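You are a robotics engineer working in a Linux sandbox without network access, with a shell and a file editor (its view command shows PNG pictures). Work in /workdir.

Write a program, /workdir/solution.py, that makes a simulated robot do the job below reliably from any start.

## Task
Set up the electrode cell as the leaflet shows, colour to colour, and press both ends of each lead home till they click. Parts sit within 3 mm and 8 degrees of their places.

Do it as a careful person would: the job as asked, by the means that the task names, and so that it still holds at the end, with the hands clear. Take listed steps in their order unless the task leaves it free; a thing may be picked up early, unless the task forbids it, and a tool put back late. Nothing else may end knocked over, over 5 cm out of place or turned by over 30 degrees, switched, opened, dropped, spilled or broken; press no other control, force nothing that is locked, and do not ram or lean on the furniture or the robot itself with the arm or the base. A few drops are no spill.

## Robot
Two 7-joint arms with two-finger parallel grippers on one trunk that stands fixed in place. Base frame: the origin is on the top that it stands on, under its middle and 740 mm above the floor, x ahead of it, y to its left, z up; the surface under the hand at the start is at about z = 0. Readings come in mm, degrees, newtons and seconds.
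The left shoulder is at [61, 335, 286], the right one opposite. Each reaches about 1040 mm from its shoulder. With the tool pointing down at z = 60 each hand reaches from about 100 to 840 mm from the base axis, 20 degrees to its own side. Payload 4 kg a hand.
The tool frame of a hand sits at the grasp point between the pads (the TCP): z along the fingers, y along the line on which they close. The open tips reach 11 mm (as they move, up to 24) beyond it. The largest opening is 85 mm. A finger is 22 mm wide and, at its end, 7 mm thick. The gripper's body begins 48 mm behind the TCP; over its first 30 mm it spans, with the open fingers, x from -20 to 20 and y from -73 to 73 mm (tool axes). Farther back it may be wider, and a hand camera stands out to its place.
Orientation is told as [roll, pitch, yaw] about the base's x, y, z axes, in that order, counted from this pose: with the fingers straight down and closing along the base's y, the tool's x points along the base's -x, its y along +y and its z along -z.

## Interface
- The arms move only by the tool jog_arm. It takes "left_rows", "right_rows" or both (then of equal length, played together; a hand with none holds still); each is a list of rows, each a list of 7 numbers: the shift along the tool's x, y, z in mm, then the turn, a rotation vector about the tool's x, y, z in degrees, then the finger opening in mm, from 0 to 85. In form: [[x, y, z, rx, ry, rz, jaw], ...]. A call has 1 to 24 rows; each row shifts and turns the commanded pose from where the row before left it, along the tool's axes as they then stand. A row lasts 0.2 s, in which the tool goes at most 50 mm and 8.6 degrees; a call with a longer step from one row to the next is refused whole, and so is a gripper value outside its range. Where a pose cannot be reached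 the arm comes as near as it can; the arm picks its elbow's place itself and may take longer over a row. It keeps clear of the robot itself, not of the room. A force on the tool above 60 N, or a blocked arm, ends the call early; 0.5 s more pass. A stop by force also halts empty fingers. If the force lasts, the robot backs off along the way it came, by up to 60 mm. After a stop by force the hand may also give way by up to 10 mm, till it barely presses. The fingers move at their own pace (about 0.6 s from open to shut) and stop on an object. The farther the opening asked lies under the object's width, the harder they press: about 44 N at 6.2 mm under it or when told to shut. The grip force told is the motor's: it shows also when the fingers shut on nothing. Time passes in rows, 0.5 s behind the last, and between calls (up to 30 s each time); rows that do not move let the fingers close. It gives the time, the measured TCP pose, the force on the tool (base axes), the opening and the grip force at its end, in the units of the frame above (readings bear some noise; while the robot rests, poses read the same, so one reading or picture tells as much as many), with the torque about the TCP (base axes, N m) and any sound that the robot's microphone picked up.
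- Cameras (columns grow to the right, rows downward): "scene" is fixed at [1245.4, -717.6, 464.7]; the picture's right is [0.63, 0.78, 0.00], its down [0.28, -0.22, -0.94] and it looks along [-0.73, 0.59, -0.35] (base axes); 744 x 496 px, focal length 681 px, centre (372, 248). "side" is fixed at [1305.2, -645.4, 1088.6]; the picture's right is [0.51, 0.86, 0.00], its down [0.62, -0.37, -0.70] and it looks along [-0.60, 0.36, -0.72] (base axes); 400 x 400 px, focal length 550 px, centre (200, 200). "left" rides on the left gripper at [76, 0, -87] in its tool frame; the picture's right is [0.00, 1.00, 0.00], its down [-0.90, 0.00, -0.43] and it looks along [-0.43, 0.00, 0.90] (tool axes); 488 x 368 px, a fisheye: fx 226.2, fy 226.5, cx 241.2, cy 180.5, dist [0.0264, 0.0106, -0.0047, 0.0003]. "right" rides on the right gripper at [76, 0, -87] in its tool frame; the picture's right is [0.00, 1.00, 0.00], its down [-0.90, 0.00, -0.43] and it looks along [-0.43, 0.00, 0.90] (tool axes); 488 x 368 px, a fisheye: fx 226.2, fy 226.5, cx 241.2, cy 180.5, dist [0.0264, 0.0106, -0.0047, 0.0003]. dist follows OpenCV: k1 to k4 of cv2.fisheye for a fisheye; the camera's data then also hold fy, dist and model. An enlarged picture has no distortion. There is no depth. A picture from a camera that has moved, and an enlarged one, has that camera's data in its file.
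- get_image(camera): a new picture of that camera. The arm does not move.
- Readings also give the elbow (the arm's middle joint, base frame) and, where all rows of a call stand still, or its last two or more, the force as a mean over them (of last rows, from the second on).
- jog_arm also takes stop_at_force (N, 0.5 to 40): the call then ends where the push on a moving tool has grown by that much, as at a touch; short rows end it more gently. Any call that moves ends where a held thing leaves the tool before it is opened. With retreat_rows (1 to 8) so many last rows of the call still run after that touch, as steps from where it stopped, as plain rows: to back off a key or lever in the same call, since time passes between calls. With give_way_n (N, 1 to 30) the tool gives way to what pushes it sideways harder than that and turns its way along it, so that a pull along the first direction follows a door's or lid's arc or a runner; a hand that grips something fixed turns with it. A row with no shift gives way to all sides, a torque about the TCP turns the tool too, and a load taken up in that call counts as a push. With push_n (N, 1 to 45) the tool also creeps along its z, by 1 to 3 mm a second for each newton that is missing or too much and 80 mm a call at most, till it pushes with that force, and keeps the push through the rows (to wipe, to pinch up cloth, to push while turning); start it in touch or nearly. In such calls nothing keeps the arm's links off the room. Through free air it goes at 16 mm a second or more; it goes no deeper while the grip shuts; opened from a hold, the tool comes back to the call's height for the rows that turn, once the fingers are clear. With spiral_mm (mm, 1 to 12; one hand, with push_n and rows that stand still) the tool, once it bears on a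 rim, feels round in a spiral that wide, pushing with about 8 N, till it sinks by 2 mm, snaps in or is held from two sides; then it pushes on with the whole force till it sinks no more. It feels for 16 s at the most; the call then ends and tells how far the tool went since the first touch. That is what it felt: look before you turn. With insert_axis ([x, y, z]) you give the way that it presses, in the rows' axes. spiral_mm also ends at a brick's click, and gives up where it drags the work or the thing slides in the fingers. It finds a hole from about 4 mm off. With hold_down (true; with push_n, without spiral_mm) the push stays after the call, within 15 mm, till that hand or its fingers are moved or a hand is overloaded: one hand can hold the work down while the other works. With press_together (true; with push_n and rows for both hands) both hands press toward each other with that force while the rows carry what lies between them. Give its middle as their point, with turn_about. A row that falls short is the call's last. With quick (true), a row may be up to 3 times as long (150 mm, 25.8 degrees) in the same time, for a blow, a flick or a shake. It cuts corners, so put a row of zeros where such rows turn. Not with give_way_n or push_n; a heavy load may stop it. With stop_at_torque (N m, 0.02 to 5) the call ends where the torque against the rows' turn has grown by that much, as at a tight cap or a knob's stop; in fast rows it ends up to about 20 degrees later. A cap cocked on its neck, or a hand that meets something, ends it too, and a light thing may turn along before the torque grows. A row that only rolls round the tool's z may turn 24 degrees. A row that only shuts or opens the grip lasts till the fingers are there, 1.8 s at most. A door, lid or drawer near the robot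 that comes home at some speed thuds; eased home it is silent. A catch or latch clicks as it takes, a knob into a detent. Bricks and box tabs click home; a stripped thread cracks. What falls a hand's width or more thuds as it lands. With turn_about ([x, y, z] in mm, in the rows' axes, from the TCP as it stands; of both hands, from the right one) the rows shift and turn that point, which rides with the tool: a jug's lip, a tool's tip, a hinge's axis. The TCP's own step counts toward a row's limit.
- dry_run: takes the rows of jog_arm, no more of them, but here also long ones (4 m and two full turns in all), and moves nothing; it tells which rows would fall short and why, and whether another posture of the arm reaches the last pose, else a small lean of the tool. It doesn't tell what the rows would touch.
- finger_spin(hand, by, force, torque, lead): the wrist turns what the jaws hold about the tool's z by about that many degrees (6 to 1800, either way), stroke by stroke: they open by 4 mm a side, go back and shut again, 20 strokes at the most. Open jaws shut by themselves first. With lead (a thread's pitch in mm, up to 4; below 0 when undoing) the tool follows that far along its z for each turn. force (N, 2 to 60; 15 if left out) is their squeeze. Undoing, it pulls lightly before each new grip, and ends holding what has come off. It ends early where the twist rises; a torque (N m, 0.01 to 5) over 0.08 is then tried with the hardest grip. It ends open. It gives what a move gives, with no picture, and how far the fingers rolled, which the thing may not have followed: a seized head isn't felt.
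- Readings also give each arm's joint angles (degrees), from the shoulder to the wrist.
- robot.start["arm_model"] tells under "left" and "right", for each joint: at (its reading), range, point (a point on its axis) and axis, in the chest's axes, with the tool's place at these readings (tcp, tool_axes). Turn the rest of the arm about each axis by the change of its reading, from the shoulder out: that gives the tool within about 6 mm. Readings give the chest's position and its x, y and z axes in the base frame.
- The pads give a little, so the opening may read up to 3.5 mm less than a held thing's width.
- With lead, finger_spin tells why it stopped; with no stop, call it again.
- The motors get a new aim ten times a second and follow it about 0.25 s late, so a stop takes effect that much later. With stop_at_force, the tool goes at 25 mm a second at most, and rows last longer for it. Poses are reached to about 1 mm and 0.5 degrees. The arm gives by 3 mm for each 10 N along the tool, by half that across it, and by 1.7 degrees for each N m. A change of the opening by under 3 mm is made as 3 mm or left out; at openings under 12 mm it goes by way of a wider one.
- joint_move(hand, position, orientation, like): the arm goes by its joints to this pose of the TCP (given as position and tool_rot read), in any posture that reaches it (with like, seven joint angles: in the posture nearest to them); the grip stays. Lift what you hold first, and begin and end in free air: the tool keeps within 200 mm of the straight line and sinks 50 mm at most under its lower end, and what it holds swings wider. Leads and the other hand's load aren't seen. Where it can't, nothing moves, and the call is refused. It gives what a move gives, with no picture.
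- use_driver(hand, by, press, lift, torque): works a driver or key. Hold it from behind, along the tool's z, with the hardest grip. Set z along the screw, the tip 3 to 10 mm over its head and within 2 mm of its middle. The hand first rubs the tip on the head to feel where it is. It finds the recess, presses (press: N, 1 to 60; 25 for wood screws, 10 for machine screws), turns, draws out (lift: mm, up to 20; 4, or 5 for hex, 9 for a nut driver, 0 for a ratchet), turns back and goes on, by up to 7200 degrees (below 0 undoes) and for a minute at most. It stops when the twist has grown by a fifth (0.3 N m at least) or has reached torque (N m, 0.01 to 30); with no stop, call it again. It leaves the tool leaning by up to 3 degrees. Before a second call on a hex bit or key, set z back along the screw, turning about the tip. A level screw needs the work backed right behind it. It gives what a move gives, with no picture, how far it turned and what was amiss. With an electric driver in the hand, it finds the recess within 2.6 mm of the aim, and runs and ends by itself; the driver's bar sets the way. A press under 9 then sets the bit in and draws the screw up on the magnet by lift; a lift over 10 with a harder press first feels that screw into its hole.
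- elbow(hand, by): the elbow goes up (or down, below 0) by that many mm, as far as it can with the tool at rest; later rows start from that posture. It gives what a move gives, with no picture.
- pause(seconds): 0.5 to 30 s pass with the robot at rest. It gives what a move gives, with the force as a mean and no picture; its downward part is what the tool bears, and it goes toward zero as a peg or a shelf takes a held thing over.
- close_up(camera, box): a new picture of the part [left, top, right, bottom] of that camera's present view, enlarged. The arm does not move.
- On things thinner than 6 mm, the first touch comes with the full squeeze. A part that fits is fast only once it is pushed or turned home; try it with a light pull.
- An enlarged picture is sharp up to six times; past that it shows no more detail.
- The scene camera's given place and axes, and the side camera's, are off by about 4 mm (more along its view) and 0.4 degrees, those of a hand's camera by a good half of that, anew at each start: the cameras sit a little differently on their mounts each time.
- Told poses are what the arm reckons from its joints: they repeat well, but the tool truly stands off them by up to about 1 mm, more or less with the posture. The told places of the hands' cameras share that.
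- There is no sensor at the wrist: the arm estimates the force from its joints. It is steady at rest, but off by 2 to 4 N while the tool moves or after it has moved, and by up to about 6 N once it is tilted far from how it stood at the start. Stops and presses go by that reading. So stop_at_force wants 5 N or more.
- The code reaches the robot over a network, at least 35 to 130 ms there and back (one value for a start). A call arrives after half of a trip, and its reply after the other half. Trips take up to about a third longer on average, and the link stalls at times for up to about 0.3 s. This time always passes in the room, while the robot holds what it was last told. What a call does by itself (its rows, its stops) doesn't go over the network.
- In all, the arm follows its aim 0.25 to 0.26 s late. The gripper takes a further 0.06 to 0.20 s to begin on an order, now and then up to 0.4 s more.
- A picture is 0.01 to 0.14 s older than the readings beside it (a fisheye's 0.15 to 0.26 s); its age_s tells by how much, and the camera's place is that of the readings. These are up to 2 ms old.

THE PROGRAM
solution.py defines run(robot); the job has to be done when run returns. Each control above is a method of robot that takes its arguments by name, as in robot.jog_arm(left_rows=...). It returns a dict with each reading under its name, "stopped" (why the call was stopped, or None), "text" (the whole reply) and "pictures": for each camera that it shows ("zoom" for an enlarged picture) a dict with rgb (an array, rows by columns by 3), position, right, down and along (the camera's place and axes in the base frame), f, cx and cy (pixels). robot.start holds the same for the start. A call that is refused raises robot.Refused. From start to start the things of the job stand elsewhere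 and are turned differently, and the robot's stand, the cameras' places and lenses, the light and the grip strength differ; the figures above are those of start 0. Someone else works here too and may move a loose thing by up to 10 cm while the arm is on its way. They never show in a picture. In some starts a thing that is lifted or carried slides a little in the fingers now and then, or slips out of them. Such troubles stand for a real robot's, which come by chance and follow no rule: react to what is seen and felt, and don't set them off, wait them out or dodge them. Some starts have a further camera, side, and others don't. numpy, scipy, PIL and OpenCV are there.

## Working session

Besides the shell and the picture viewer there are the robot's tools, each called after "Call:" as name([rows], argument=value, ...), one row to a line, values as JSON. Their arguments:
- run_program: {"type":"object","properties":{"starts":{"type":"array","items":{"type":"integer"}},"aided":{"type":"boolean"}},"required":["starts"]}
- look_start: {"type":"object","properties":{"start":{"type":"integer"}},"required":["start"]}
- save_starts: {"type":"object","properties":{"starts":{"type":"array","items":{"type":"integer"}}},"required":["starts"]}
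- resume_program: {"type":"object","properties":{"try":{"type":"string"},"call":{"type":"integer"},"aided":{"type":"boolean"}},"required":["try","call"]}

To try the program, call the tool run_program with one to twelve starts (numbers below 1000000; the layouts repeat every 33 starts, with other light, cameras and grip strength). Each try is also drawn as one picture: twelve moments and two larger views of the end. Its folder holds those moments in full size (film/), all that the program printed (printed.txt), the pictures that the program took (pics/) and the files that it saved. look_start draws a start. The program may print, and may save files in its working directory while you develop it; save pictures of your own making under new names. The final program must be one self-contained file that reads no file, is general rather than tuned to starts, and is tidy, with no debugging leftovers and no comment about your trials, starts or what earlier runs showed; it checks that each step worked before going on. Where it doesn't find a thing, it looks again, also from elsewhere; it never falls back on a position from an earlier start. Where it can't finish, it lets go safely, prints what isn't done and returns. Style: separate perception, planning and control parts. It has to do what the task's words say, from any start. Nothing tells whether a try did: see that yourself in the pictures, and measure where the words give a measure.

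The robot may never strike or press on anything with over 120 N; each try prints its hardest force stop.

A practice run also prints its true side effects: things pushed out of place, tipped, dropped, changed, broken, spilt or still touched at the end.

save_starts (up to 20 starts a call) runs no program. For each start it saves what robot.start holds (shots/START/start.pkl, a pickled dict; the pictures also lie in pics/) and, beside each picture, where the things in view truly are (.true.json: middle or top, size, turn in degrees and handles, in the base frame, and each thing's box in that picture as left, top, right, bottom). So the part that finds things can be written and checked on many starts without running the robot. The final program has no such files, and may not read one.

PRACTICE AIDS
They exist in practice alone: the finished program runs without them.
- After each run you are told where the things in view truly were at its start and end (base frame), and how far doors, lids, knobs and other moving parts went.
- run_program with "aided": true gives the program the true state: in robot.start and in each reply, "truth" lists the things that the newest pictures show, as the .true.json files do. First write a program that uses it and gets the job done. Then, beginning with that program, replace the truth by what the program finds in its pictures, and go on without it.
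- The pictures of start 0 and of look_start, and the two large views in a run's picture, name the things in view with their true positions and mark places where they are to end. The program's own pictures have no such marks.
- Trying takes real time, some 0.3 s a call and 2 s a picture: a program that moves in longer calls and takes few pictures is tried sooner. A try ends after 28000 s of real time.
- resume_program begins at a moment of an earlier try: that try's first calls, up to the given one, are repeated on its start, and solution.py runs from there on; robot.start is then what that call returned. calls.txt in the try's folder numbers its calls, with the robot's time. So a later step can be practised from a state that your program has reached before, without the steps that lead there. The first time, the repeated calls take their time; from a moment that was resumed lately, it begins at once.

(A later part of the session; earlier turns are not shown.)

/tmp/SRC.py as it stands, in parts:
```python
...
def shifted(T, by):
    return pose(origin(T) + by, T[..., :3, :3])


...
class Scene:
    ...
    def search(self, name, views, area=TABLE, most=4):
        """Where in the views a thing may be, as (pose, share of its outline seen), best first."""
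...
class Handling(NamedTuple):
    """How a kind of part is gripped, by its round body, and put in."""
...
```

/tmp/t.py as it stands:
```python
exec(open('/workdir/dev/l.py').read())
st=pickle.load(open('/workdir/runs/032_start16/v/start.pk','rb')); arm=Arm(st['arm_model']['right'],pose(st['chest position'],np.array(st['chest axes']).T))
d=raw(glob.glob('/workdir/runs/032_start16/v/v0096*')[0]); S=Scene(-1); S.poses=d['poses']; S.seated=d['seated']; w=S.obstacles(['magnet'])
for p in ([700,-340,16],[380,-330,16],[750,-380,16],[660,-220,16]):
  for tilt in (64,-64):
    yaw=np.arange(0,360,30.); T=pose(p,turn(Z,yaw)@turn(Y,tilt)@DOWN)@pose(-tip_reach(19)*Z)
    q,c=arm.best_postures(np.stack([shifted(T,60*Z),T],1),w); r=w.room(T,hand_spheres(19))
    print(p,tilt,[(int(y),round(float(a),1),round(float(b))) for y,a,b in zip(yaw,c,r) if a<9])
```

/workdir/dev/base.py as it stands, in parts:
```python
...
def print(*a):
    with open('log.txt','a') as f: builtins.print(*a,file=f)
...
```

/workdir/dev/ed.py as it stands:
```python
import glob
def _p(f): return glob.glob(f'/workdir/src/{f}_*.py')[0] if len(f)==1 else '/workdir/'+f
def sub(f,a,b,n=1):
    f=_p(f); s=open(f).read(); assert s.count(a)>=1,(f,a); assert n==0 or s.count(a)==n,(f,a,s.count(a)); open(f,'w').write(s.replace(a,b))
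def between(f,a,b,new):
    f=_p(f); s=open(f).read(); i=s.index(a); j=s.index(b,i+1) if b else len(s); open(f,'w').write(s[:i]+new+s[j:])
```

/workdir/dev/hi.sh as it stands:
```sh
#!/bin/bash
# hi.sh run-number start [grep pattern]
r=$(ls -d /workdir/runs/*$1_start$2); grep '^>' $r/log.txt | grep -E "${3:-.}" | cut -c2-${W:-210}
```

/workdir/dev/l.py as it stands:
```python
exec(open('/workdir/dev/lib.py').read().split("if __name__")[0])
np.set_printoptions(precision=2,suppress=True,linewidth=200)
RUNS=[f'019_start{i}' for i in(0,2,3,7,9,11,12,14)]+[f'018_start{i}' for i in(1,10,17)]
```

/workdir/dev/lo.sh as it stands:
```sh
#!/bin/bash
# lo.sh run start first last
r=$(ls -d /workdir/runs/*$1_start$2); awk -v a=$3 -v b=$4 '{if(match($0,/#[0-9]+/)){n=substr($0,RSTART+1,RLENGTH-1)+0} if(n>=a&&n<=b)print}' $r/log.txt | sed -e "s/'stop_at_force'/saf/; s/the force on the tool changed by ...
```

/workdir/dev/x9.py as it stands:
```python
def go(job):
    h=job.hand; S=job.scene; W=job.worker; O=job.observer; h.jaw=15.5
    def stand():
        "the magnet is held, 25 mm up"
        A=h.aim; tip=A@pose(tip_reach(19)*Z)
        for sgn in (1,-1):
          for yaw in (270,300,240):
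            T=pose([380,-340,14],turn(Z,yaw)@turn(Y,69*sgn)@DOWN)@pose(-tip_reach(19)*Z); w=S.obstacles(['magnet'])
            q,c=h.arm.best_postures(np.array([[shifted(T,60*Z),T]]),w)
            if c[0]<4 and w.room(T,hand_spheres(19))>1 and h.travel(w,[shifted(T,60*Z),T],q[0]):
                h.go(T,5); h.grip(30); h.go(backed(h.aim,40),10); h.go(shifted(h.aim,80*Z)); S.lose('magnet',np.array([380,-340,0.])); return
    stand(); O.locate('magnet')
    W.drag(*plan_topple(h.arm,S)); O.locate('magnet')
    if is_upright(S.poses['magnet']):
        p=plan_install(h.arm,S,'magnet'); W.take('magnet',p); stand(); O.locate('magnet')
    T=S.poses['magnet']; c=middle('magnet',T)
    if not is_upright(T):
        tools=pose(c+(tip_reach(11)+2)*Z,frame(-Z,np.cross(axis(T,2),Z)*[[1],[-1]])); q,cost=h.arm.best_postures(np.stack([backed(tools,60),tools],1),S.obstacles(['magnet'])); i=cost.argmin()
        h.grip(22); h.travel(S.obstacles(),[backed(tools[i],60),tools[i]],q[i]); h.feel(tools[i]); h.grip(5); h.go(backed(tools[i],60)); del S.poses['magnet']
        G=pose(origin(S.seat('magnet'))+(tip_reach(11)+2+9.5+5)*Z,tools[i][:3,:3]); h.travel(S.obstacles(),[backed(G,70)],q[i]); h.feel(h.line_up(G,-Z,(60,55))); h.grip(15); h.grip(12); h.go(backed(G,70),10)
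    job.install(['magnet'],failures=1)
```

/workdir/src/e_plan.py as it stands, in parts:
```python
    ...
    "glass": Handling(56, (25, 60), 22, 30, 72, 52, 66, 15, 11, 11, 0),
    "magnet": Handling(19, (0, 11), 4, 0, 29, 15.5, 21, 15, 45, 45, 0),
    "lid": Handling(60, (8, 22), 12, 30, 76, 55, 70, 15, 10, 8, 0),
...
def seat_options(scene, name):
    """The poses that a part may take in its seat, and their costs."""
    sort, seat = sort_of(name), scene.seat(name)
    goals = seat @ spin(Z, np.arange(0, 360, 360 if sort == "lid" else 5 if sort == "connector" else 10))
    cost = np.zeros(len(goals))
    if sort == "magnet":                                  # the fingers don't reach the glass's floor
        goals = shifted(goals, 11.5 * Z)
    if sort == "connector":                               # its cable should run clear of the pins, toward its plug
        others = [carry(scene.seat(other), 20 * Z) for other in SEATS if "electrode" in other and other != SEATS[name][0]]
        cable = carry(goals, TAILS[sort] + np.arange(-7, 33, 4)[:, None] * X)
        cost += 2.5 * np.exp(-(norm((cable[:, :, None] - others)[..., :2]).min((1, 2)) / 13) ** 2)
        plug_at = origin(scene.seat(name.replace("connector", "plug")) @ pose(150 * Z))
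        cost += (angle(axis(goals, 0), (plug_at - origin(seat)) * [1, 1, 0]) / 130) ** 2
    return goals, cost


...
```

Call:
resume_program(try="032_start16", call=101, aided=true)

```text
start 16: the program ran to its end; ended at 226 s after 63 calls; force stops 0; side effects: none; picture: runs/038_start16/film.png
truly, at the start (base frame, mm): glass cell middle [276.0, -17.0, 30.0], turned 99.0 degrees; stirring magnet middle [428.0, 7.0, 6.0], turned 158.0 degrees; cell lid middle [478.0, -283.0, 11.0], turned 48.0 degrees; green electrode middle [267.0, -226.0, 51.0], turned 9.0 degrees; red electrode middle [188.0, -239.0, 51.0], turned 9.0 degrees; blue electrode middle [306.0, -219.0, 51.0], turned 9.0 degrees; yellow gas tube middle [227.0, -232.0, 52.0], turned 9.0 degrees; green connector middle [622.0, -16.0, 8.0], turned 152.0 degrees; green plug middle [714.0, -290.0, 6.0], turned -109.0 degrees; red connector middle [587.0, -324.0, 7.0], turned -156.0 degrees; red plug middle [811.0, -239.0, 6.0], turned 118.0 degrees; blue connector middle [481.0, 6.0, 8.0], turned 51.0 degrees; blue plug middle [733.0, -84.0, 6.0], turned 82.0 degrees; potentiostat middle [530.0, -118.0, 56.0], turned 0.0 degrees; leaflet middle [480.0, 166.0, 133.0], turned -7.0 degrees; blue lead middle [648.0, -50.0, 5.0]
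truly, at the end (base frame, mm): glass cell middle [455.0, -117.0, 65.0], turned 105.0 degrees; stirring magnet middle [644.0, -240.0, 8.0], turned -143.0 degrees; cell lid middle [478.0, -283.0, 11.0], turned 48.0 degrees; green electrode middle [267.0, -226.0, 51.0], turned 9.0 degrees; red electrode middle [188.0, -239.0, 51.0], turned 9.0 degrees; blue electrode middle [306.0, -219.0, 51.0], turned 9.0 degrees; yellow gas tube middle [227.0, -232.0, 52.0], turned 9.0 degrees; green connector middle [622.0, -16.0, 8.0], turned 152.0 degrees; green plug middle [714.0, -290.0, 6.0], turned -109.0 degrees; red connector middle [587.0, -324.0, 7.0], turned -156.0 degrees; red plug middle [811.0, -239.0, 6.0], turned 118.0 degrees; blue connector middle [481.0, 6.0, 8.0], turned 51.0 degrees; blue plug middle [733.0, -84.0, 6.0], turned 82.0 degrees; potentiostat middle [530.0, -118.0, 56.0], turned 0.0 degrees; blue lead middle [648.0, -50.0, 5.0]; green lead middle [712.0, -148.0, 6.0]
EXC Trouble('the arm was stopped on its way')
```

```bash
cd /workdir && W=190 dev/hi.sh 038 16 'check|plan_nudge|attempt|EXC|inspect|press|take|drag' | head -50
```

```text
#101 inspect magnet = False [428.    8.   -0.7]z[0.0, 0.0, 1.0]y-0.2  true#101 [408, -8, 81] y174 t8 
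#105 inspect magnet TROUBLE the arm was stopped on its way true#105 [357, -9, 6] y-66 t180
#108 inspect magnet = False 
#111 inspect magnet = False 
#129 inspect magnet = True [357.5  -8.5  -0.3]z[-0.0, 0.0, 1.0]y-0.0  true#129 [357, -9, 6] y-66 t180 
#137 drag   
#143 inspect magnet = True [357.6  -8.6   0.3]z[-0.0, -0.0, 1.0]y0.0 d[ 0.1 -0.1  0.7] true#143 [357, -9, 6] y-66 t180 
#152 take magnet  
 EXC Trouble('the arm was stopped on its way') ['locate:1787', 'clues:1783', 'g:2441', 'survey:1659', 'stand_over:1646', 'tv:2517', 'travel:1605']
```

```bash
cd /workdir && head -5 runs/038_start16/log.txt | cut -c1-200; sed -i 's/for p in .*/for p in ([380,-340,14],[720,-370,14]):/; s/(64,-64)/(69,66)/' /tmp/t.py; python3 /tmp/t.py; cat dev/x9.py | head -9
```

```text
  #99 t148.0 jog_a r4 [404.2, -6.6, 107.1] [7, 4, -119] F [-0.9, -0.2, 0.4] o 18.8  
>      share 0.02
>#101 inspect magnet = False [428.    8.   -0.7]z[0.0, 0.0, 1.0]y-0.2  true#101 [408, -8, 81] y174 t8 
  #102 t150.9 jog_a r5 [365.9, -27.0, 289.2] [0, 3, -150] F [0.4, -0.2, 0.1] o 18.8  
  #105 t153.2 jog_a r5 [366.8, -33.4, 282.4] [0, 3, -152] F [-1.3, 2.5, 0.3] o 16.0  ['heard: thud', 'stopped in row 1 (right hand): the held thing left the tool; the commanded pose is now the measure
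[380, -340, 14] 69 [(30, 3.3, -22), (60, 1.9, -36), (90, 1.4, -9), (120, 1.5, -49), (240, 1.4, 0), (270, 1.4, 0), (300, 1.4, 0), (330, 2.9, 0)]
[380, -340, 14] 66 [(30, 2.6, -15), (60, 1.6, -29), (90, 1.4, -6), (120, 1.6, -46), (240, 1.5, 5), (270, 1.3, 5), (300, 1.4, 5), (330, 2.5, 5)]
[720, -370, 14] 69 [(120, 0.9, -37), (150, 0.5, 0), (180, 0.7, 0), (210, 0.3, 0), (240, 0.5, 0)]
[720, -370, 14] 66 [(90, 3.0, -6), (120, 0.7, -29), (150, 0.4, 5), (180, 0.7, 5), (210, 0.3, 5), (240, 0.5, 5)]
def go(job):
    h=job.hand; S=job.scene; W=job.worker; O=job.observer; h.jaw=15.5
    def stand():
        "the magnet is held, 25 mm up"
        A=h.aim; tip=A@pose(tip_reach(19)*Z)
        for sgn in (1,-1):
          for yaw in (270,300,240):
            T=pose([380,-340,14],turn(Z,yaw)@turn(Y,69*sgn)@DOWN)@pose(-tip_reach(19)*Z); w=S.obstacles(['magnet'])
            q,c=h.arm.best_postures(np.array([[shifted(T,60*Z),T]]),w)
```

```bash
cd /workdir && for s in 0 2 3 5 8 10 12 13 14 16 19 33; do echo -n "$s: "; grep -E '^> *#[0-9]+ (plan_install|in_hand) (glass|magnet|lid|\w+ electrode)' runs/032_start$s/log.txt | python3 -c "
import sys,re,numpy as np
o=[]
for l in sys.stdin:
    n=re.search(r'(plan_install|in_hand) (\w+)',l)
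    if n[1]=='in_hand':
        v=np.array(re.search(r'= \[(.*?)\]',l)[1].split(),float); o.append(n[2][:2]+str(v.round(1).tolist()).replace(' ',''))
print(*o)"; done; grep -h 'left the tool' runs/0[23]*/log.txt | cut -c1-90 | head -30; W=150 dev/lo.sh 032 13 150 156
```

```text
0: gl[-13.0,0.3,56.7] ma[-0.1,-0.1,31.7] li[9.3,0.1,27.2] ye[1.5,0.1,21.0] bl[1.2,0.7,21.7] re[0.7,0.3,21.5] gr[-0.0,0.4,21.8]
2: gl[10.5,-0.3,51.7] ma[-1.1,-0.1,32.4] li[4.0,0.5,28.9] ye[2.6,-0.6,20.2] bl[0.3,0.3,22.5] re[2.9,1.1,21.1] gr[1.3,0.4,20.9]
3: gl[20.7,0.1,48.0] ma[-0.2,0.4,31.7] li[7.4,0.2,26.9] ye[4.6,-0.4,20.7] bl[1.1,-0.5,21.9] re[4.1,-0.4,20.3] gr[1.0,-0.4,21.7]
5: gl[23.6,0.2,53.1] ma[-0.3,0.0,31.3] li[2.3,0.3,28.2] ye[-0.3,-0.4,21.1] bl[0.4,-0.7,21.0] re[1.3,-0.9,20.6] gr[0.3,-0.1,21.0]
8: gl[-25.6,0.0,52.1] ma[-0.1,-0.1,31.7] li[3.8,-0.2,28.5] ye[-1.0,0.2,22.3] bl[-1.7,0.8,21.7] re[3.1,-0.3,20.5] gr[-0.9,0.3,23.1]
10: gl[-12.5,-0.1,57.4] ma[0.1,-0.3,31.9] li[7.3,-0.2,26.8] ye[1.1,-0.0,22.4] bl[-0.1,-0.5,21.4] re[1.0,-0.6,21.7] gr[0.8,-0.2,21.8]
12: gl[23.6,0.2,54.0] ma[-0.6,0.1,31.5] li[5.7,0.0,27.0] ye[1.2,0.6,21.3] bl[1.6,0.8,22.4] re[3.1,0.0,22.1] gr[0.5,0.3,22.1]
13: gl[11.1,-0.4,52.6] ma[-1.3,0.4,30.6] li[4.2,0.2,29.0] ye[0.4,-0.3,21.3] bl[-0.5,-0.2,21.4] re[1.4,0.1,21.9] gr[-0.9,-0.5,21.2]
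14: gl[12.1,0.3,57.1] ma[-0.9,-0.1,31.7] li[7.3,0.2,26.7] ye[3.3,-0.7,21.4] bl[0.5,-0.1,22.3] re[2.0,-0.0,21.2] gr[1.2,-0.1,21.5]
16: gl[10.7,-0.1,51.8] ma[-2.4,0.0,32.0]
19: gl[-0.9,-0.2,57.2] ma[0.5,0.2,31.7] li[8.0,-0.3,26.5] ye[1.1,-0.5,22.4] bl[0.5,0.0,21.6] re[2.5,0.8,21.8] gr[-0.3,0.5,21.8]
33: gl[-13.6,0.4,56.2] ma[0.1,-0.0,31.1] li[7.8,-0.2,26.4] ye[1.3,0.1,21.8] bl[0.9,0.5,20.9] re[-1.3,-0.3,22.0] gr[-0.7,0.7,22.2]
  #266 t396.8 jog_a r1 [913.9, -70.5, 26.1] [0, -46, 51] F [1.0, -1.3, 0.9] o 4.3  ['stopp
  #106 t155.9 jog_a r1 [455.5, -120.2, 82.2] [0, 0, 130] F [0.0, 0.3, 2.1] o 11.5  ['stopp
  #246 t344.4 jog_a r11 [655.4, -57.5, 160.0] [14, 24, -115] F [0.4, 0.0, 3.4] o 17.9  ['s
  #272 t386.3 jog_a l3 [818.1, 127.7, 147.1] [0, 15, 165] F [-1.3, 0.1, 0.1] o 4.8  ['stop
  #105 t162.7 jog_a r1 [455.8, -118.8, 131.5] [0, 0, -120] F [0.7, -1.9, -2.5] o 12.4 {'st
  #101 t142.4 jog_a l11 [394.2, 177.1, 159.6] [0, 0, 134] F [-1.1, -0.3, -0.7] o 16.0  ['s
  #134 t185.7 jog_a l1 [340.7, 155.5, 35.2] [0, 0, 90] F [-1.5, -0.8, 0.2] o 15.3  ['stopp
  #153 t209.4 jog_a l12 [643.6, 118.4, 158.1] [0, 0, -130] F [-0.9, -0.5, -0.9] o 15.3  ['
  #806 t1126.3 jog_a l12 [496.5, 212.7, 212.0] [0, 11, 101] F [0.1, 0.3, 0.6] o 3.7  ['hea
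  #167 t250.4 jog_a r6 [556.7, -17.5, 391.3] [-25, -13, 119] F [2.1, -1.0, -1.9] o 12.1  [
  #136 t193.8 jog_a r8 [703.7, -116.8, 180.3] [10, 29, -114] F [-0.6, -1.0, -0.1] o 10.8  
  #247 t337.8 jog_a r16 [230.8, -202.4, 416.6] [1, 7, -137] F [0.8, 0.0, 2.2] o 11.2  ['he
  #109 t164.9 jog_a r6 [513.6, -227.6, 39.6] [0, 0, -150] F [-1.3, -0.6, 1.1] o 14.8 {'sto
  #163 t244.6 jog_a r24 [482.8, -258.8, 161.6] [-10, -5, 160] F [-1.9, -0.2, -1.9] o 55.6 
  #500 t711.4 jog_a r24 [580.8, -351.4, 194.6] [0, 44, 76] F [-1.3, -1.5, 0.5] o 5.6  ['he
  #800 t1109.2 jog_a r17 [635.2, -316.1, 208.5] [0, -14, -138] F [-2.3, -0.4, 0.6] o 4.0  
  #916 t1306.8 jog_a r24 [640.4, -345.4, 214.0] [4, 36, 101] F [-2.7, -2.0, 1.7] o 4.0  ['
  #162 t220.5 jog_a r5 [455.1, 49.5, 353.4] [27, 17, -115] F [-0.1, 1.2, 0.4] o 11.6  ['he
  #254 t347.9 jog_a r7 [377.5, -72.7, 364.5] [-10, 9, 119] F [-0.8, 0.9, 0.1] o 11.6  ['he
  #335 t457.6 jog_a r6 [110.8, -64.0, 40.2] [0, -15, -165] F [-1.6, 1.3, -1.3] o 15.2 {'st
  #128 t186.5 jog_a r3 [622.1, -216.4, 51.0] [0, 0, -90] F [1.4, -0.1, -0.4] o 8.9  ['stop
  #207 t282.4 jog_a r11 [615.6, -232.4, 234.5] [-11, 7, -137] F [1.4, -0.2, 0.7] o 10.0  [
  #359 t477.3 jog_a r11 [430.0, 71.6, 135.7] [17, -25, 66] F [1.3, -1.2, 0.1] o 11.6  ['he
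  #104 t149.8 jog_a r5 [446.8, -132.4, 131.7] [0, 39, -120] F [1.0, 1.6, 0.5] o 16.0  ['st
  #124 t178.6 jog_a r6 [554.5, -218.3, 112.2] [10, 10, -112] F [0.3, -0.5, -0.7] o 12.2  [
  #464 t744.7 jog_a r17 [912.9, -63.3, 199.4] [0, 48, -166] F [1.5, 0.9, 0.5] o 5.9  ['sto
  #884 t1294.6 jog_a r1 [692.5, -196.0, 77.7] [-6, 0, 89] F [-2.0, 1.5, 1.4] o 2.7  ['stop
  #889 t1304.8 jog_a r10 [690.5, -231.0, 143.9] [-6, 0, 90] F [-0.8, 1.0, -1.2] o 1.9  ['s
  #377 t554.9 jog_a r7 [730.4, -45.7, 60.4] [0, 10, -164] F [-1.9, 0.3, -0.3] o 4.0 {'stop
  #107 t154.3 jog_a r24 [456.9, -115.1, 105.2] [0, 0, -135] F [0.5, 0.1, -0.1] o 12.8 {'st
>  #150 refine magnet = True [ 331.3 -257.1    0.1]z[0.0, -0.0, 1.0]y-0.2 d[-0.1 -0.5 -0. ] true#150 [331, -258, 6] y-48 t0 
  #151 t214.4 r5 [331.3, -258.1, 67.8] [0, 0, 165] F [0.8, 2.5, -0.4] o 29.3 {saf: 6.0} 
  #152 t215.8 r4 [331.3, -256.8, 51.6] [0, 0, 165] F [0.8, 1.1, 0.5] o 29.3 {saf: 6.0} 
  #153 t218.2 r9 [331.1, -256.7, 31.8] [0, 0, 165] F [0.3, 1.1, 1.1] o 29.3 {saf: 6.0} 
  #154 t219.9 r1 [331.4, -256.3, 33.7] [0, 0, 165] F [-1.1, 1.8, 6.4] o 16.7  
  #155 t220.9 r5 [331.7, -256.3, 35.3] [0, 0, 165] F [-1.1, -0.2, 3.0] o 15.2 {saf: 12} ["STOP 2 (right hand): the force on the tool changed by as muc
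  #156 t222.5 r5 [331.6, -256.7, 55.3] [0, 0, 165] F [0.3, 1.7, 0.5] o 15.2 {saf: 12} 
> #156 take magnet TROUBLE the magnet has slipped out true#156 [333, -253, 6] y-49 t0
>#156 attempt magnet TROUBLE the magnet has slipped out true#156 [333, -253, 6] y-49 t0
```

```bash
cd /workdir && cat > /tmp/e1.py <<'E'
exec(open('/workdir/dev/ed.py').read())
sub('e','Handling(19, (0, 11), 4, 0, 29, 15.5, 21,','Handling(19, (0, 11), 6.5, 0, 29, 14, 21,')
sub('e','goals = shifted(goals, 11.5 * Z)','goals = shifted(goals, 14 * Z)')
E
python3 /tmp/e1.py; W=130 dev/hi.sh 032 10 'take magnet|refine magnet|sketch (lid|holder|glass|\w+ conn)'; ls runs/032_start10/v | grep magnet;  sed -i 's/pose(\[380,-340,14\],turn(Z,yaw)@turn(Y,69\*sgn)/pose([680,-360,17],turn(Z,yaw)@turn(Y,68*sgn)/; s/(270,300,240)/(210,180,240,270)/; s/np.array(\[380,-340,0.\])/np.array([680,-360,0.])/; s/>1 and/>0.5 and/; s/^    stand(); O/    S.poses.pop("magnet"); stand(); O/' dev/x9.py && python3 dev/res.py 032_10 96 dev/x9.py
```

```text
 sketch holder [ 366.4 -185.9    0.1]z[0.0, -0.0, 1.0]y-25.3 true#9 [367, -189, 27] y-25 t0
 sketch lid [ 260.1 -338.1   -0. ]z[-0.0, 0.0, 1.0]y-10.6 true#18 [262, -329, 11] y-12 t0
 sketch glass [ 728.2 -287.4    0. ]z[-0.0, 0.0, 1.0]y0.0 true#18 [726, -291, 30] y32 t0
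 sketch blue connector [851.1 -41.6   7.3]z[0.13, -0.99, -0.0]y169.7 true#18 [845, -43, 8] y78 t90
 sketch green connector [ 882.5 -315.6    7.6]z[0.22, 0.98, -0.01]y-48.1 true#18 [877, -317, 8] y167 t90
 sketch red connector [493.  104.8  10.5]z[0.01, 0.04, 1.0]y0.0 true#18 [489, 98, 7] y-67 t90
  #96 refine magnet = True [506.9  52.6  -0.4]z[0.0, -0.0, 1.0]y0.1 d[ 0.3 -0.2 -0. ] true#96 [506, 52, 6] y-16 t0 
 #101 take magnet  
v0089_inspect-magnet.pkl
v0092_inspect-magnet.pkl
v0096_refine-magnet.pkl
v0104_in_hand-magnet.pkl
v0115_check-magnet.pkl
```

```bash
cd /workdir; ls; ls dev | head -100; wc -l src/*.py; cat dev/x9.py
```

```text
dev
pics
runs
shots
solution.py
src
start0
base.py
dbg.py
e1.py
e10.py
e2.py
e3.py
e4.py
e5.py
e6.py
e7.py
e8.py
e9.py
ed.py
grid.py
hi.sh
kin.py
l.py
lib.py
lo.sh
mk.sh
ov.py
res.py
rt.py
s1.py
sheet.py
sum.py
t1.py
t10.py
t11.py
t12.py
t13.py
t14.py
t15.py
t16.py
t17.py
t18.py
t19.py
t2.py
t20.py
t21.py
t22.py
t23.py
t24.py
t25.py
t26.py
t27.py
t28.py
t29.py
t3.py
t30.py
t4.py
t5.py
t6.py
t7.py
t8.py
t9.py
tab.py
tr.py
x1.py
x2.py
x3.py
x4.py
x5.py
x6.py
x7.py
x8.py
x9.py
   197 src/a_geometry.py
   290 src/b_view.py
   292 src/c_things.py
   238 src/d_motion.py
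   409 src/e_plan.py
   202 src/f_hand.py
   287 src/g_observer.py
   300 src/h_worker.py
   153 src/i_job.py
  2368 total
def go(job):
    h=job.hand; S=job.scene; W=job.worker; O=job.observer; h.jaw=15.5
    def stand():
        "the magnet is held, 25 mm up"
        A=h.aim; tip=A@pose(tip_reach(19)*Z)
        for sgn in (1,-1):
          for yaw in (210,180,240,270):
            T=pose([680,-360,17],turn(Z,yaw)@turn(Y,68*sgn)@DOWN)@pose(-tip_reach(19)*Z); w=S.obstacles(['magnet'])
            q,c=h.arm.best_postures(np.array([[shifted(T,60*Z),T]]),w)
            if c[0]<4 and w.room(T,hand_spheres(19))>0.5 and h.travel(w,[shifted(T,60*Z),T],q[0]):
                h.go(T,5); h.grip(30); h.go(backed(h.aim,40),10); h.go(shifted(h.aim,80*Z)); S.lose('magnet',np.array([680,-360,0.])); return
    S.poses.pop("magnet"); stand(); O.locate('magnet')
    W.drag(*plan_topple(h.arm,S)); O.locate('magnet')
    if is_upright(S.poses['magnet']):
        p=plan_install(h.arm,S,'magnet'); W.take('magnet',p); stand(); O.locate('magnet')
    T=S.poses['magnet']; c=middle('magnet',T)
    if not is_upright(T):
        tools=pose(c+(tip_reach(11)+2)*Z,frame(-Z,np.cross(axis(T,2),Z)*[[1],[-1]])); q,cost=h.arm.best_postures(np.stack([backed(tools,60),tools],1),S.obstacles(['magnet'])); i=cost.argmin()
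        h.grip(22); h.travel(S.obstacles(),[backed(tools[i],60),tools[i]],q[i]); h.feel(tools[i]); h.grip(5); h.go(backed(tools[i],60)); del S.poses['magnet']
        G=pose(origin(S.seat('magnet'))+(tip_reach(11)+2+9.5+5)*Z,tools[i][:3,:3]); h.travel(S.obstacles(),[backed(G,70)],q[i]); h.feel(h.line_up(G,-Z,(60,55))); h.grip(15); h.grip(12); h.go(backed(G,70),10)
    job.install(['magnet'],failures=1)
```

Call:
resume_program(try="032_start10", call=101, aided=true)

```text
start 10: the program ran to its end; ended at 152 s after 3 calls; force stops 0; side effects: none; picture: runs/039_start10/film.png
truly, at the start (base frame, mm): glass cell middle [726.0, -291.0, 30.0], turned 32.0 degrees; stirring magnet middle [506.0, 52.0, 6.0], turned -16.0 degrees; cell lid middle [262.0, -329.0, 11.0], turned -12.0 degrees; green electrode middle [385.0, -198.0, 51.0], turned -25.0 degrees; red electrode middle [312.0, -164.0, 51.0], turned -25.0 degrees; blue electrode middle [421.0, -214.0, 51.0], turned -25.0 degrees; yellow gas tube middle [348.0, -181.0, 52.0], turned -25.0 degrees; green connector middle [877.0, -317.0, 8.0], turned 167.0 degrees; green plug middle [1005.0, -247.0, 6.0], turned -108.0 degrees; red connector middle [489.0, 98.0, 7.0], turned -67.0 degrees; red plug middle [803.0, -22.0, 6.0], turned 110.0 degrees; blue connector middle [845.0, -43.0, 8.0], turned 78.0 degrees; blue plug middle [943.0, 3.0, 6.0], turned 80.0 degrees; electrode holder middle [367.0, -189.0, 27.0], turned -25.0 degrees; potentiostat middle [630.0, -118.0, 56.0], turned 0.0 degrees
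truly, at the end (base frame, mm): glass cell middle [555.0, -117.0, 65.0], turned 72.0 degrees; stirring magnet middle [892.0, -289.0, 11.0], turned 53.0 degrees; cell lid middle [262.0, -329.0, 11.0], turned -12.0 degrees; green electrode middle [385.0, -198.0, 51.0], turned -25.0 degrees; red electrode middle [312.0, -164.0, 51.0], turned -25.0 degrees; blue electrode middle [421.0, -214.0, 51.0], turned -25.0 degrees; yellow gas tube middle [348.0, -181.0, 52.0], turned -25.0 degrees; green connector middle [878.0, -318.0, 8.0], turned 169.0 degrees; green plug middle [1005.0, -247.0, 6.0], turned -108.0 degrees; red connector middle [489.0, 98.0, 7.0], turned -67.0 degrees; red plug middle [803.0, -22.0, 6.0], turned 117.0 degrees; blue connector middle [845.0, -43.0, 8.0], turned 78.0 degrees; blue plug middle [943.0, 3.0, 6.0], turned 80.0 degrees; potentiostat middle [630.0, -118.0, 56.0], turned 0.0 degrees; electrode holder middle [367.0, -189.0, 27.0], turned -25.0 degrees; green lead middle [965.0, -294.0, 3.0]
EXC Trouble('the arm was stopped on its way')
```

```bash
cd /workdir; cat runs/039_start10/log.txt | cut -c1-250 | tail -30; tail -20 runs/039_start10/printed.txt; tail -8 runs/039_start10/calls.txt | cut -c1-250; cat dev/res.py; cat dev/dbg.py
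```

```text
  #99 t152.3 jog_a r22 [635.9, -306.9, 162.0] [-14, 56, -167] F [0.0, -0.5, 0.8] o 15.2  ['heard: thud', 'stopped in row 18 (right hand): the held thing left the tool; the commanded pose is now the measured one']
> EXC Trouble('the arm was stopped on its way') ['run:2525', '_run:2564', 'go:2539', 'stand:2537', 'tv:2517', 'travel:1605']
> end cpu 1 clock 152.3
EXC Trouble('the arm was stopped on its way')
97 140.4 s jog_arm
98 141.8 s jog_arm
99 144.1 s jog_arm
100 145.1 s jog_arm
101 146.8 s jog_arm
102 147.9 s pause
103 147.9 s get_image
104 152.3 s jog_arm
# res.py RUN_START DUMPNUMBER script.py : solution.py that goes on from the state of that dump; script defines go(job)
import sys,glob,pickle,base64,numpy as np,subprocess
r,n,script=sys.argv[1:4]; run=glob.glob('/workdir/runs/*'+r.replace('_','_start'))[0]; st=int(r.split('_')[1])
d=pickle.load(open(glob.glob(f'{run}/v/v{int(n):04d}_*.pkl')[0],'rb')); d.pop('pic')
try: s=pickle.load(open(f'{run}/v/start.pk','rb'))
except FileNotFoundError:
    s=pickle.load(open(f'/workdir/shots/{st}/start.pkl','rb'))
s={k:s[k] for k in('arm_model','chest position','chest axes','pictures')}
for p in s['pictures'].values(): p['rgb']=p['rgb'].shape if hasattr(p['rgb'],'shape') else p['rgb']
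blob=base64.b64encode(pickle.dumps((d,s,int(n)),4)).decode()
body=''.join(open(f).read() for f in sorted(glob.glob('/workdir/src/*.py'))+['/workdir/dev/dbg.py',script])
open('/workdir/solution.py','w').write(body+f'''
import base64
class Fake:
    def __init__(s,robot,start): s.robot,s.start=robot,start
    def __getattr__(s,k): return getattr(s.robot,k)
def _run(robot):
    d,s,n=pickle.loads(base64.b64decode("{blob}"))
    for p in s['pictures'].values(): p['rgb']=np.zeros(p['rgb'],np.uint8)
    job=Job(Fake(robot,{{**robot.start,**robot.pause(seconds=0.5),**s}})); COUNT[0]=n+2
    job.hand.correction,job.hand.cast=d['correction'],d['cast']; S=job.scene
    S.poses.update(d['poses']); S.seated=set(d['seated'])
    for name in S.seated: S.unrack(name)
    for k,v in d.get('scene',{{}}).items(): setattr(S,k,v)
    if d.get('far') is not None: job.observer.scene_camera.correction=d['far']
    S.other_arm=job.helper.hand.solids()
    go(job)
''')


# ---- dev harness ----
import pickle, builtins, time, os, functools, traceback
np.set_printoptions(precision=1,suppress=True,linewidth=200)
def log(*a):
    with open('log.txt','a') as f: builtins.print(*a,file=f)
T0=time.time(); LIMIT=[1600,75]
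TAG=['']; COUNT=[0]; TRUTH={}; CLOCK=[0]
_call=Link.call
def call(self,control,**kw):
    if COUNT[0]>LIMIT[0] or time.time()-T0>LIMIT[1]*60: raise RuntimeError('dev limit')
    try: r=_call(self,control,**kw)
    except Trouble as e:
        log('> REFUSED',e)
        if control!='joint_move': raise RuntimeError(str(e))
        raise
    COUNT[0]+=1; CLOCK[0]=r.get('clock',CLOCK[0])
    for t in r.get('truth',[]) or []: TRUTH[t['name']]=dict(t,n=COUNT[0])
    extra=[x[:150] for x in r['text'].split('\n') if x and not x.startswith(('left_','right_','chest','clock','right joints','left joints'))] if control not in('get_image','close_up') else []
    h=kw.get('hand') or ('left' if 'left_rows' in kw else 'right')
    if control in('jog_arm','joint_move'):
        opts={k:(np.round(v,2).tolist() if k=='insert_axis' else v) for k,v in kw.items() if k not in('left_rows','right_rows','hand','position','orientation','like')}
        log(f"  #{COUNT[0]} t{r['clock']} {control[:5]} {h[0]}{len(kw.get(h+'_rows',[]))}",r[h+'_position'],np.round(r[h+'_tool_rot']).astype(int).tolist(),'F',r[h+'_force'],'o',r[h+'_opening'],opts or '',extra or '')
    return r
Link.call=call
_view=Hand.view
def view(self,picture):
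    v=_view(self,picture)
    n=f"v{COUNT[0]:04d}_{TAG[0].replace(' ','-')}"
    os.makedirs('v',exist_ok=True)
    pic={k:x for k,x in picture.items() if k!='rgb'}; pic['png']=cv2.imencode('.png',picture['rgb'][...,::-1],[cv2.IMWRITE_PNG_COMPRESSION,1])[1]
    pickle.dump(dict(pic=pic,hand=self.name,tool=self.pose,opening=self.opening,correction=self.correction,cast=self.cast,truth=dict(TRUTH),clock=CLOCK[0],
        far=WORKER[0].observer.scene_camera.correction if WORKER else None,poses=dict(SCENE[0].poses) if SCENE else {},seated=set(SCENE[0].seated) if SCENE else set(),held=getattr(WORKER[0],'held',None) if WORKER else None),open('v/'+n+'.pkl','wb'))
    return v
Hand.view=view
SCENE=[]; WORKER=[]
_ji=Job.__init__
def ji(self,robot):
    os.makedirs('v',exist_ok=True); s={k:robot.start[k] for k in('arm_model','chest position','chest axes')}
    s['pictures']={k:{**p,'rgb':p['rgb'].shape} for k,p in robot.start['pictures'].items()}; pickle.dump(s,open('v/start.pk','wb'))
    _ji(self,robot); SCENE.append(self.scene); WORKER.append(self.worker)
    pickle.dump(s,open('v/start.pk','wb'))
    for t in robot.start.get('truth',[]): TRUTH[t['name']]=dict(t,n=0)
Job.__init__=ji
def scene_pic(link,target,radius,tag,cam='scene'):
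    p=link.robot.start['pictures'][cam]; v=(target-p['position'])@frame(p['along'],p['right']); c=np.array([p['cx'],p['cy']])+p['f']*v[:2]/v[2]; h=p['f']*radius/v[2]
    r=link.call('close_up',camera=cam,box=[int(x) for x in (*np.maximum(c-h,0),*np.minimum(c+h,[744,496]))])['pictures']['zoom']
    pic={k:x for k,x in r.items() if k!='rgb'}; pic['png']=cv2.imencode('.png',r['rgb'][...,::-1])[1]; W=WORKER[0]
    pickle.dump(dict(pic=pic,hand=cam,tool=W.hand.pose,opening=W.hand.opening,correction=np.eye(4),cast=np.ones(3),truth=dict(TRUTH),clock=CLOCK[0],poses=dict(SCENE[0].poses),seated=set(SCENE[0].seated),held=W.held),open(f'v/v{COUNT[0]:04d}_{tag}.pkl','wb'))
TN={'holder':'electrode holder','glass':'glass cell','magnet':'stirring magnet','lid':'cell lid','yellow electrode':'yellow gas tube'}
def tr(name):
    t=TRUTH.get(TN.get(name,name))
    return f"true#{t['n']} {np.array(t['centre']).astype(int).tolist()} y{t['yaw']:.0f} t{t['tilt']}" if t else ''
def fmt(x):
    if isinstance(x,np.ndarray) and x.shape!=(4,4): return str(x) if x.shape==(3,) else ''
    if isinstance(x,Cord): return 'z'+str(x.places[::4,2].round().astype(int).tolist())+' e'+str(np.minimum(x.errors[::4],9).round().astype(int).tolist())
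    if isinstance(x,Hoist): return f'Hoist({x.cost:.1f}'+(')' if x.tool is None else f' at {origin(x.tool)} hang {x.hang:.0f} to {origin(x.touchdown)})')
    if isinstance(x,Plan): return f"Plan({x.cost:.1f})" if x.grasp is None else f"Plan({x.cost:.1f} tilt {np.degrees(np.arctan2(x.grasp[2,0],-x.grasp[2,2])):.0f} G{origin(x.grasp)} to {fmt(x.goal)})"
    if isinstance(x,np.ndarray) and x.shape==(4,4): return f"{origin(x)}z{np.round(axis(x,2),2).tolist()}y{np.degrees(np.arctan2(x[1,0],x[0,0])):.1f}"
    if isinstance(x,(float,np.floating)): return f"{x:.2f}"
    if isinstance(x,list): return f'[{len(x)}]'
    if isinstance(x,tuple): return ' '.join(map(fmt,x))
    return str(x)[:60]
DEPTH=[0]
def trace(owner,fn,tag=True,pose_=True,pre=False):
    f=getattr(owner,fn) if owner else globals()[fn]
    def g(*a,**k):
        name=next((x for x in a if isinstance(x,str)),''); old=TAG[0]; P=SCENE[0].poses if SCENE else {}; was=P.get(name)
        if tag: TAG[0]=f"{fn}-{name}"
        if pre: log('>'+' '*DEPTH[0]+f"#{COUNT[0]} {fn} {name} ...")
        DEPTH[0]+=1; t=time.process_time()
        try: r=f(*a,**k)
        except Trouble as e:
            log('>'+' '*(DEPTH[0]-1)+f"#{COUNT[0]} {fn} {name} TROUBLE {e}",tr(name)); raise
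        finally: DEPTH[0]-=1; TAG[0]=old
        now=P.get(name); t=time.process_time()-t
        log('>'+' '*DEPTH[0]+f"#{COUNT[0]} {fn} {name}",'' if r is None else '= '+fmt(r),*([fmt(now),f"d{origin(now)-origin(was)}" if was is not None and now is not was else '',tr(name)] if pose_ and now is not None else []),f'cpu{t:.0f}' if t>3 else '')
        return r
    setattr(owner,fn,g) if owner else globals().__setitem__(fn,g)
for fn in('inspect','inspect_end','inspect_cord','sight','align_scene_camera','refine','in_hand','survey','calibrate','check','find_sockets'):
    if hasattr(Observer,fn): trace(Observer,fn)
for fn in('take','insert','let_go','put_down','drag','press_home','fetch','hoist','lay_out'):
    if hasattr(Worker,fn): trace(Worker,fn,pose_=fn=='let_go')
for fn in('attempt',):
    if hasattr(Job,fn): trace(Job,fn,pose_=False)
trace(Helper,'park',False,False); trace(Hand,'hold_down',False,False)
for fn in('plan_install','plan_fetch','plan_hoist','plan_nudge','find_leaflet'):
    if fn in globals(): trace(None,fn,False,False)
_sk=Observer.sketch
def sk(self,names,*a,**k):
    _sk(self,names,*a,**k)
    for n in names: log('> sketch',n,fmt(self.scene.poses.get(n)),tr(n))
Observer.sketch=sk
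_fit=fit
def fit(*a,**k):
    r=_fit(*a,**k)
    if traceback.extract_stack(limit=2)[0].name not in('best_fit','<genexpr>','<listcomp>','calibrate'): log(f'>      share {r[1]:.2f}')
    return r
_lu=Hand.line_up
def lu(self,goal,way,d):
    a=_lu(self,goal,way,d); e=origin(self.pose-goal); GOAL[0]=goal; return a
Hand.line_up=lu
GOAL=[None]; CURVE=[]
_pr=Hand.press
def pr(self,goal,way,idle,*a):
    g=self.go; cur=[]
    def note(): F=self.force-idle; cur.append(f"{origin(goal-self.pose)@way:.1f}:{-F@way:.0f}"+(f"/{norm(F-way*(F@way)):.0f}" if norm(F-way*(F@way))>4 else '')+('!' if 'heard' in self.link.reply['text'] else ''))
    def go(*a,**k): r=g(*a,**k); note(); return r
    note(); self.go=go; e=origin(self.pose-goal)
    try: r=_pr(self,goal,way,idle,*a)
    finally: del self.go
    log('>     press',e-way*(e@way),' '.join(cur[-9:])); return r
Hand.press=pr
_sp=SceneCamera.picture
def sp(self,target,radius):
    c=self.link.close_up; got=[]; self.link.close_up=lambda *a:(got.append(c(*a)),got[0])[1]
    try: v=_sp(self,target,radius)
    finally: del self.link.close_up
    r=got[0]; pic={k:x for k,x in r.items() if k!='rgb'}; pic['png']=cv2.imencode('.png',r['rgb'][...,::-1],[cv2.IMWRITE_PNG_COMPRESSION,1])[1]; W=WORKER[0]; t=W.hand.pose
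    pickle.dump(dict(pic=pic,hand='scene',tool=t,opening=W.hand.opening,correction=invert(t)@self.correction@t,cast=self.cast,truth=dict(TRUTH),clock=CLOCK[0],poses=dict(SCENE[0].poses),seated=set(SCENE[0].seated),held=W.held),open(f"v/v{COUNT[0]:04d}_far{TAG[0].replace(' ','-')}.pkl",'wb'))
    return v
SceneCamera.picture=sp
_si=Observer.sight
def si(self,name,held,helper):
    r=_si(self,name,held,helper); t=TRUTH.get(name); h=TRUTH.get(SEATS[name][0]); P=self.hand.pose@r
    s=f">   sight moved {origin(r-held)} {gap(r,held)[1]:.0f}deg"
    if t and h and name in CONNECTORS:
        e=origin(P-self.scene.seat(name))[:2]-(np.array(t['centre'])-3.5*heading(t['yaw'])-h['centre'])[:2]; s+=f" err {e} true tilt {t['tilt']} believed {angle(axis(P,2),Z):.0f}"
    log(s); return r
Observer.sight=si
_fe=Scene.find_ends
def fe(self,*a):
    r=_fe(self,*a); log('>      ends',r,self.doubtful or '',[len(x) for x in self.cables.values()]); return r
Scene.find_ends=fe
_ph=plan_install
def plan_install(arm,scene,name,_f=_ph):
    if sort_of(name) in TAILS: pickle.dump(({k:v for k,v in scene.__dict__.items() if k!='kinds'},name),open(f'v/plan{COUNT[0]}.pk','wb'))
    return _f(arm,scene,name)
_sk2=Hand.seek
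def sk2(self,way):
    a=self.pose; _sk2(self,way); log(f'>     seek from {origin(GOAL[0]-a)@way:.1f} to {origin(GOAL[0]-self.pose)@way:.1f}',origin(self.pose-a))
Hand.seek=sk2
_cal=calibrate
def calibrate(series,h):
    c=_cal(series,h); log('> calib',origin(c@CAMERA)-origin(CAMERA),np.round(rotvec(c[:3,:3]),2).tolist(),*[np.array([carry(t@c@invert(t),s) for t,s in S]).round(1).tolist() for S in series]); return c
_tv=Hand.travel
def tv(self,world,stations,posture,cruise=0.0):
    r=_tv(self,world,stations,posture,cruise)
    if not r:
        log('>     no route',self.name,origin(self.aim),origin(stations[0]))
        pickle.dump(dict(solids=world.solids,sp=self.spheres(),start=self.aim,q=self.joints,st=stations,po=posture,cruise=cruise,hand=self.name),open(f'v/route{COUNT[0]}.pk','wb'))
    return r
Hand.travel=tv
_run=run
def run(robot):
    try: _run(robot)
    except Exception as e: log('> EXC',repr(e),[f'{f.name}:{f.lineno}' for f in traceback.extract_tb(e.__traceback__)][-7:]); builtins.print('EXC',repr(e))
    log('> end cpu',round(time.process_time()),'clock',CLOCK[0])
```

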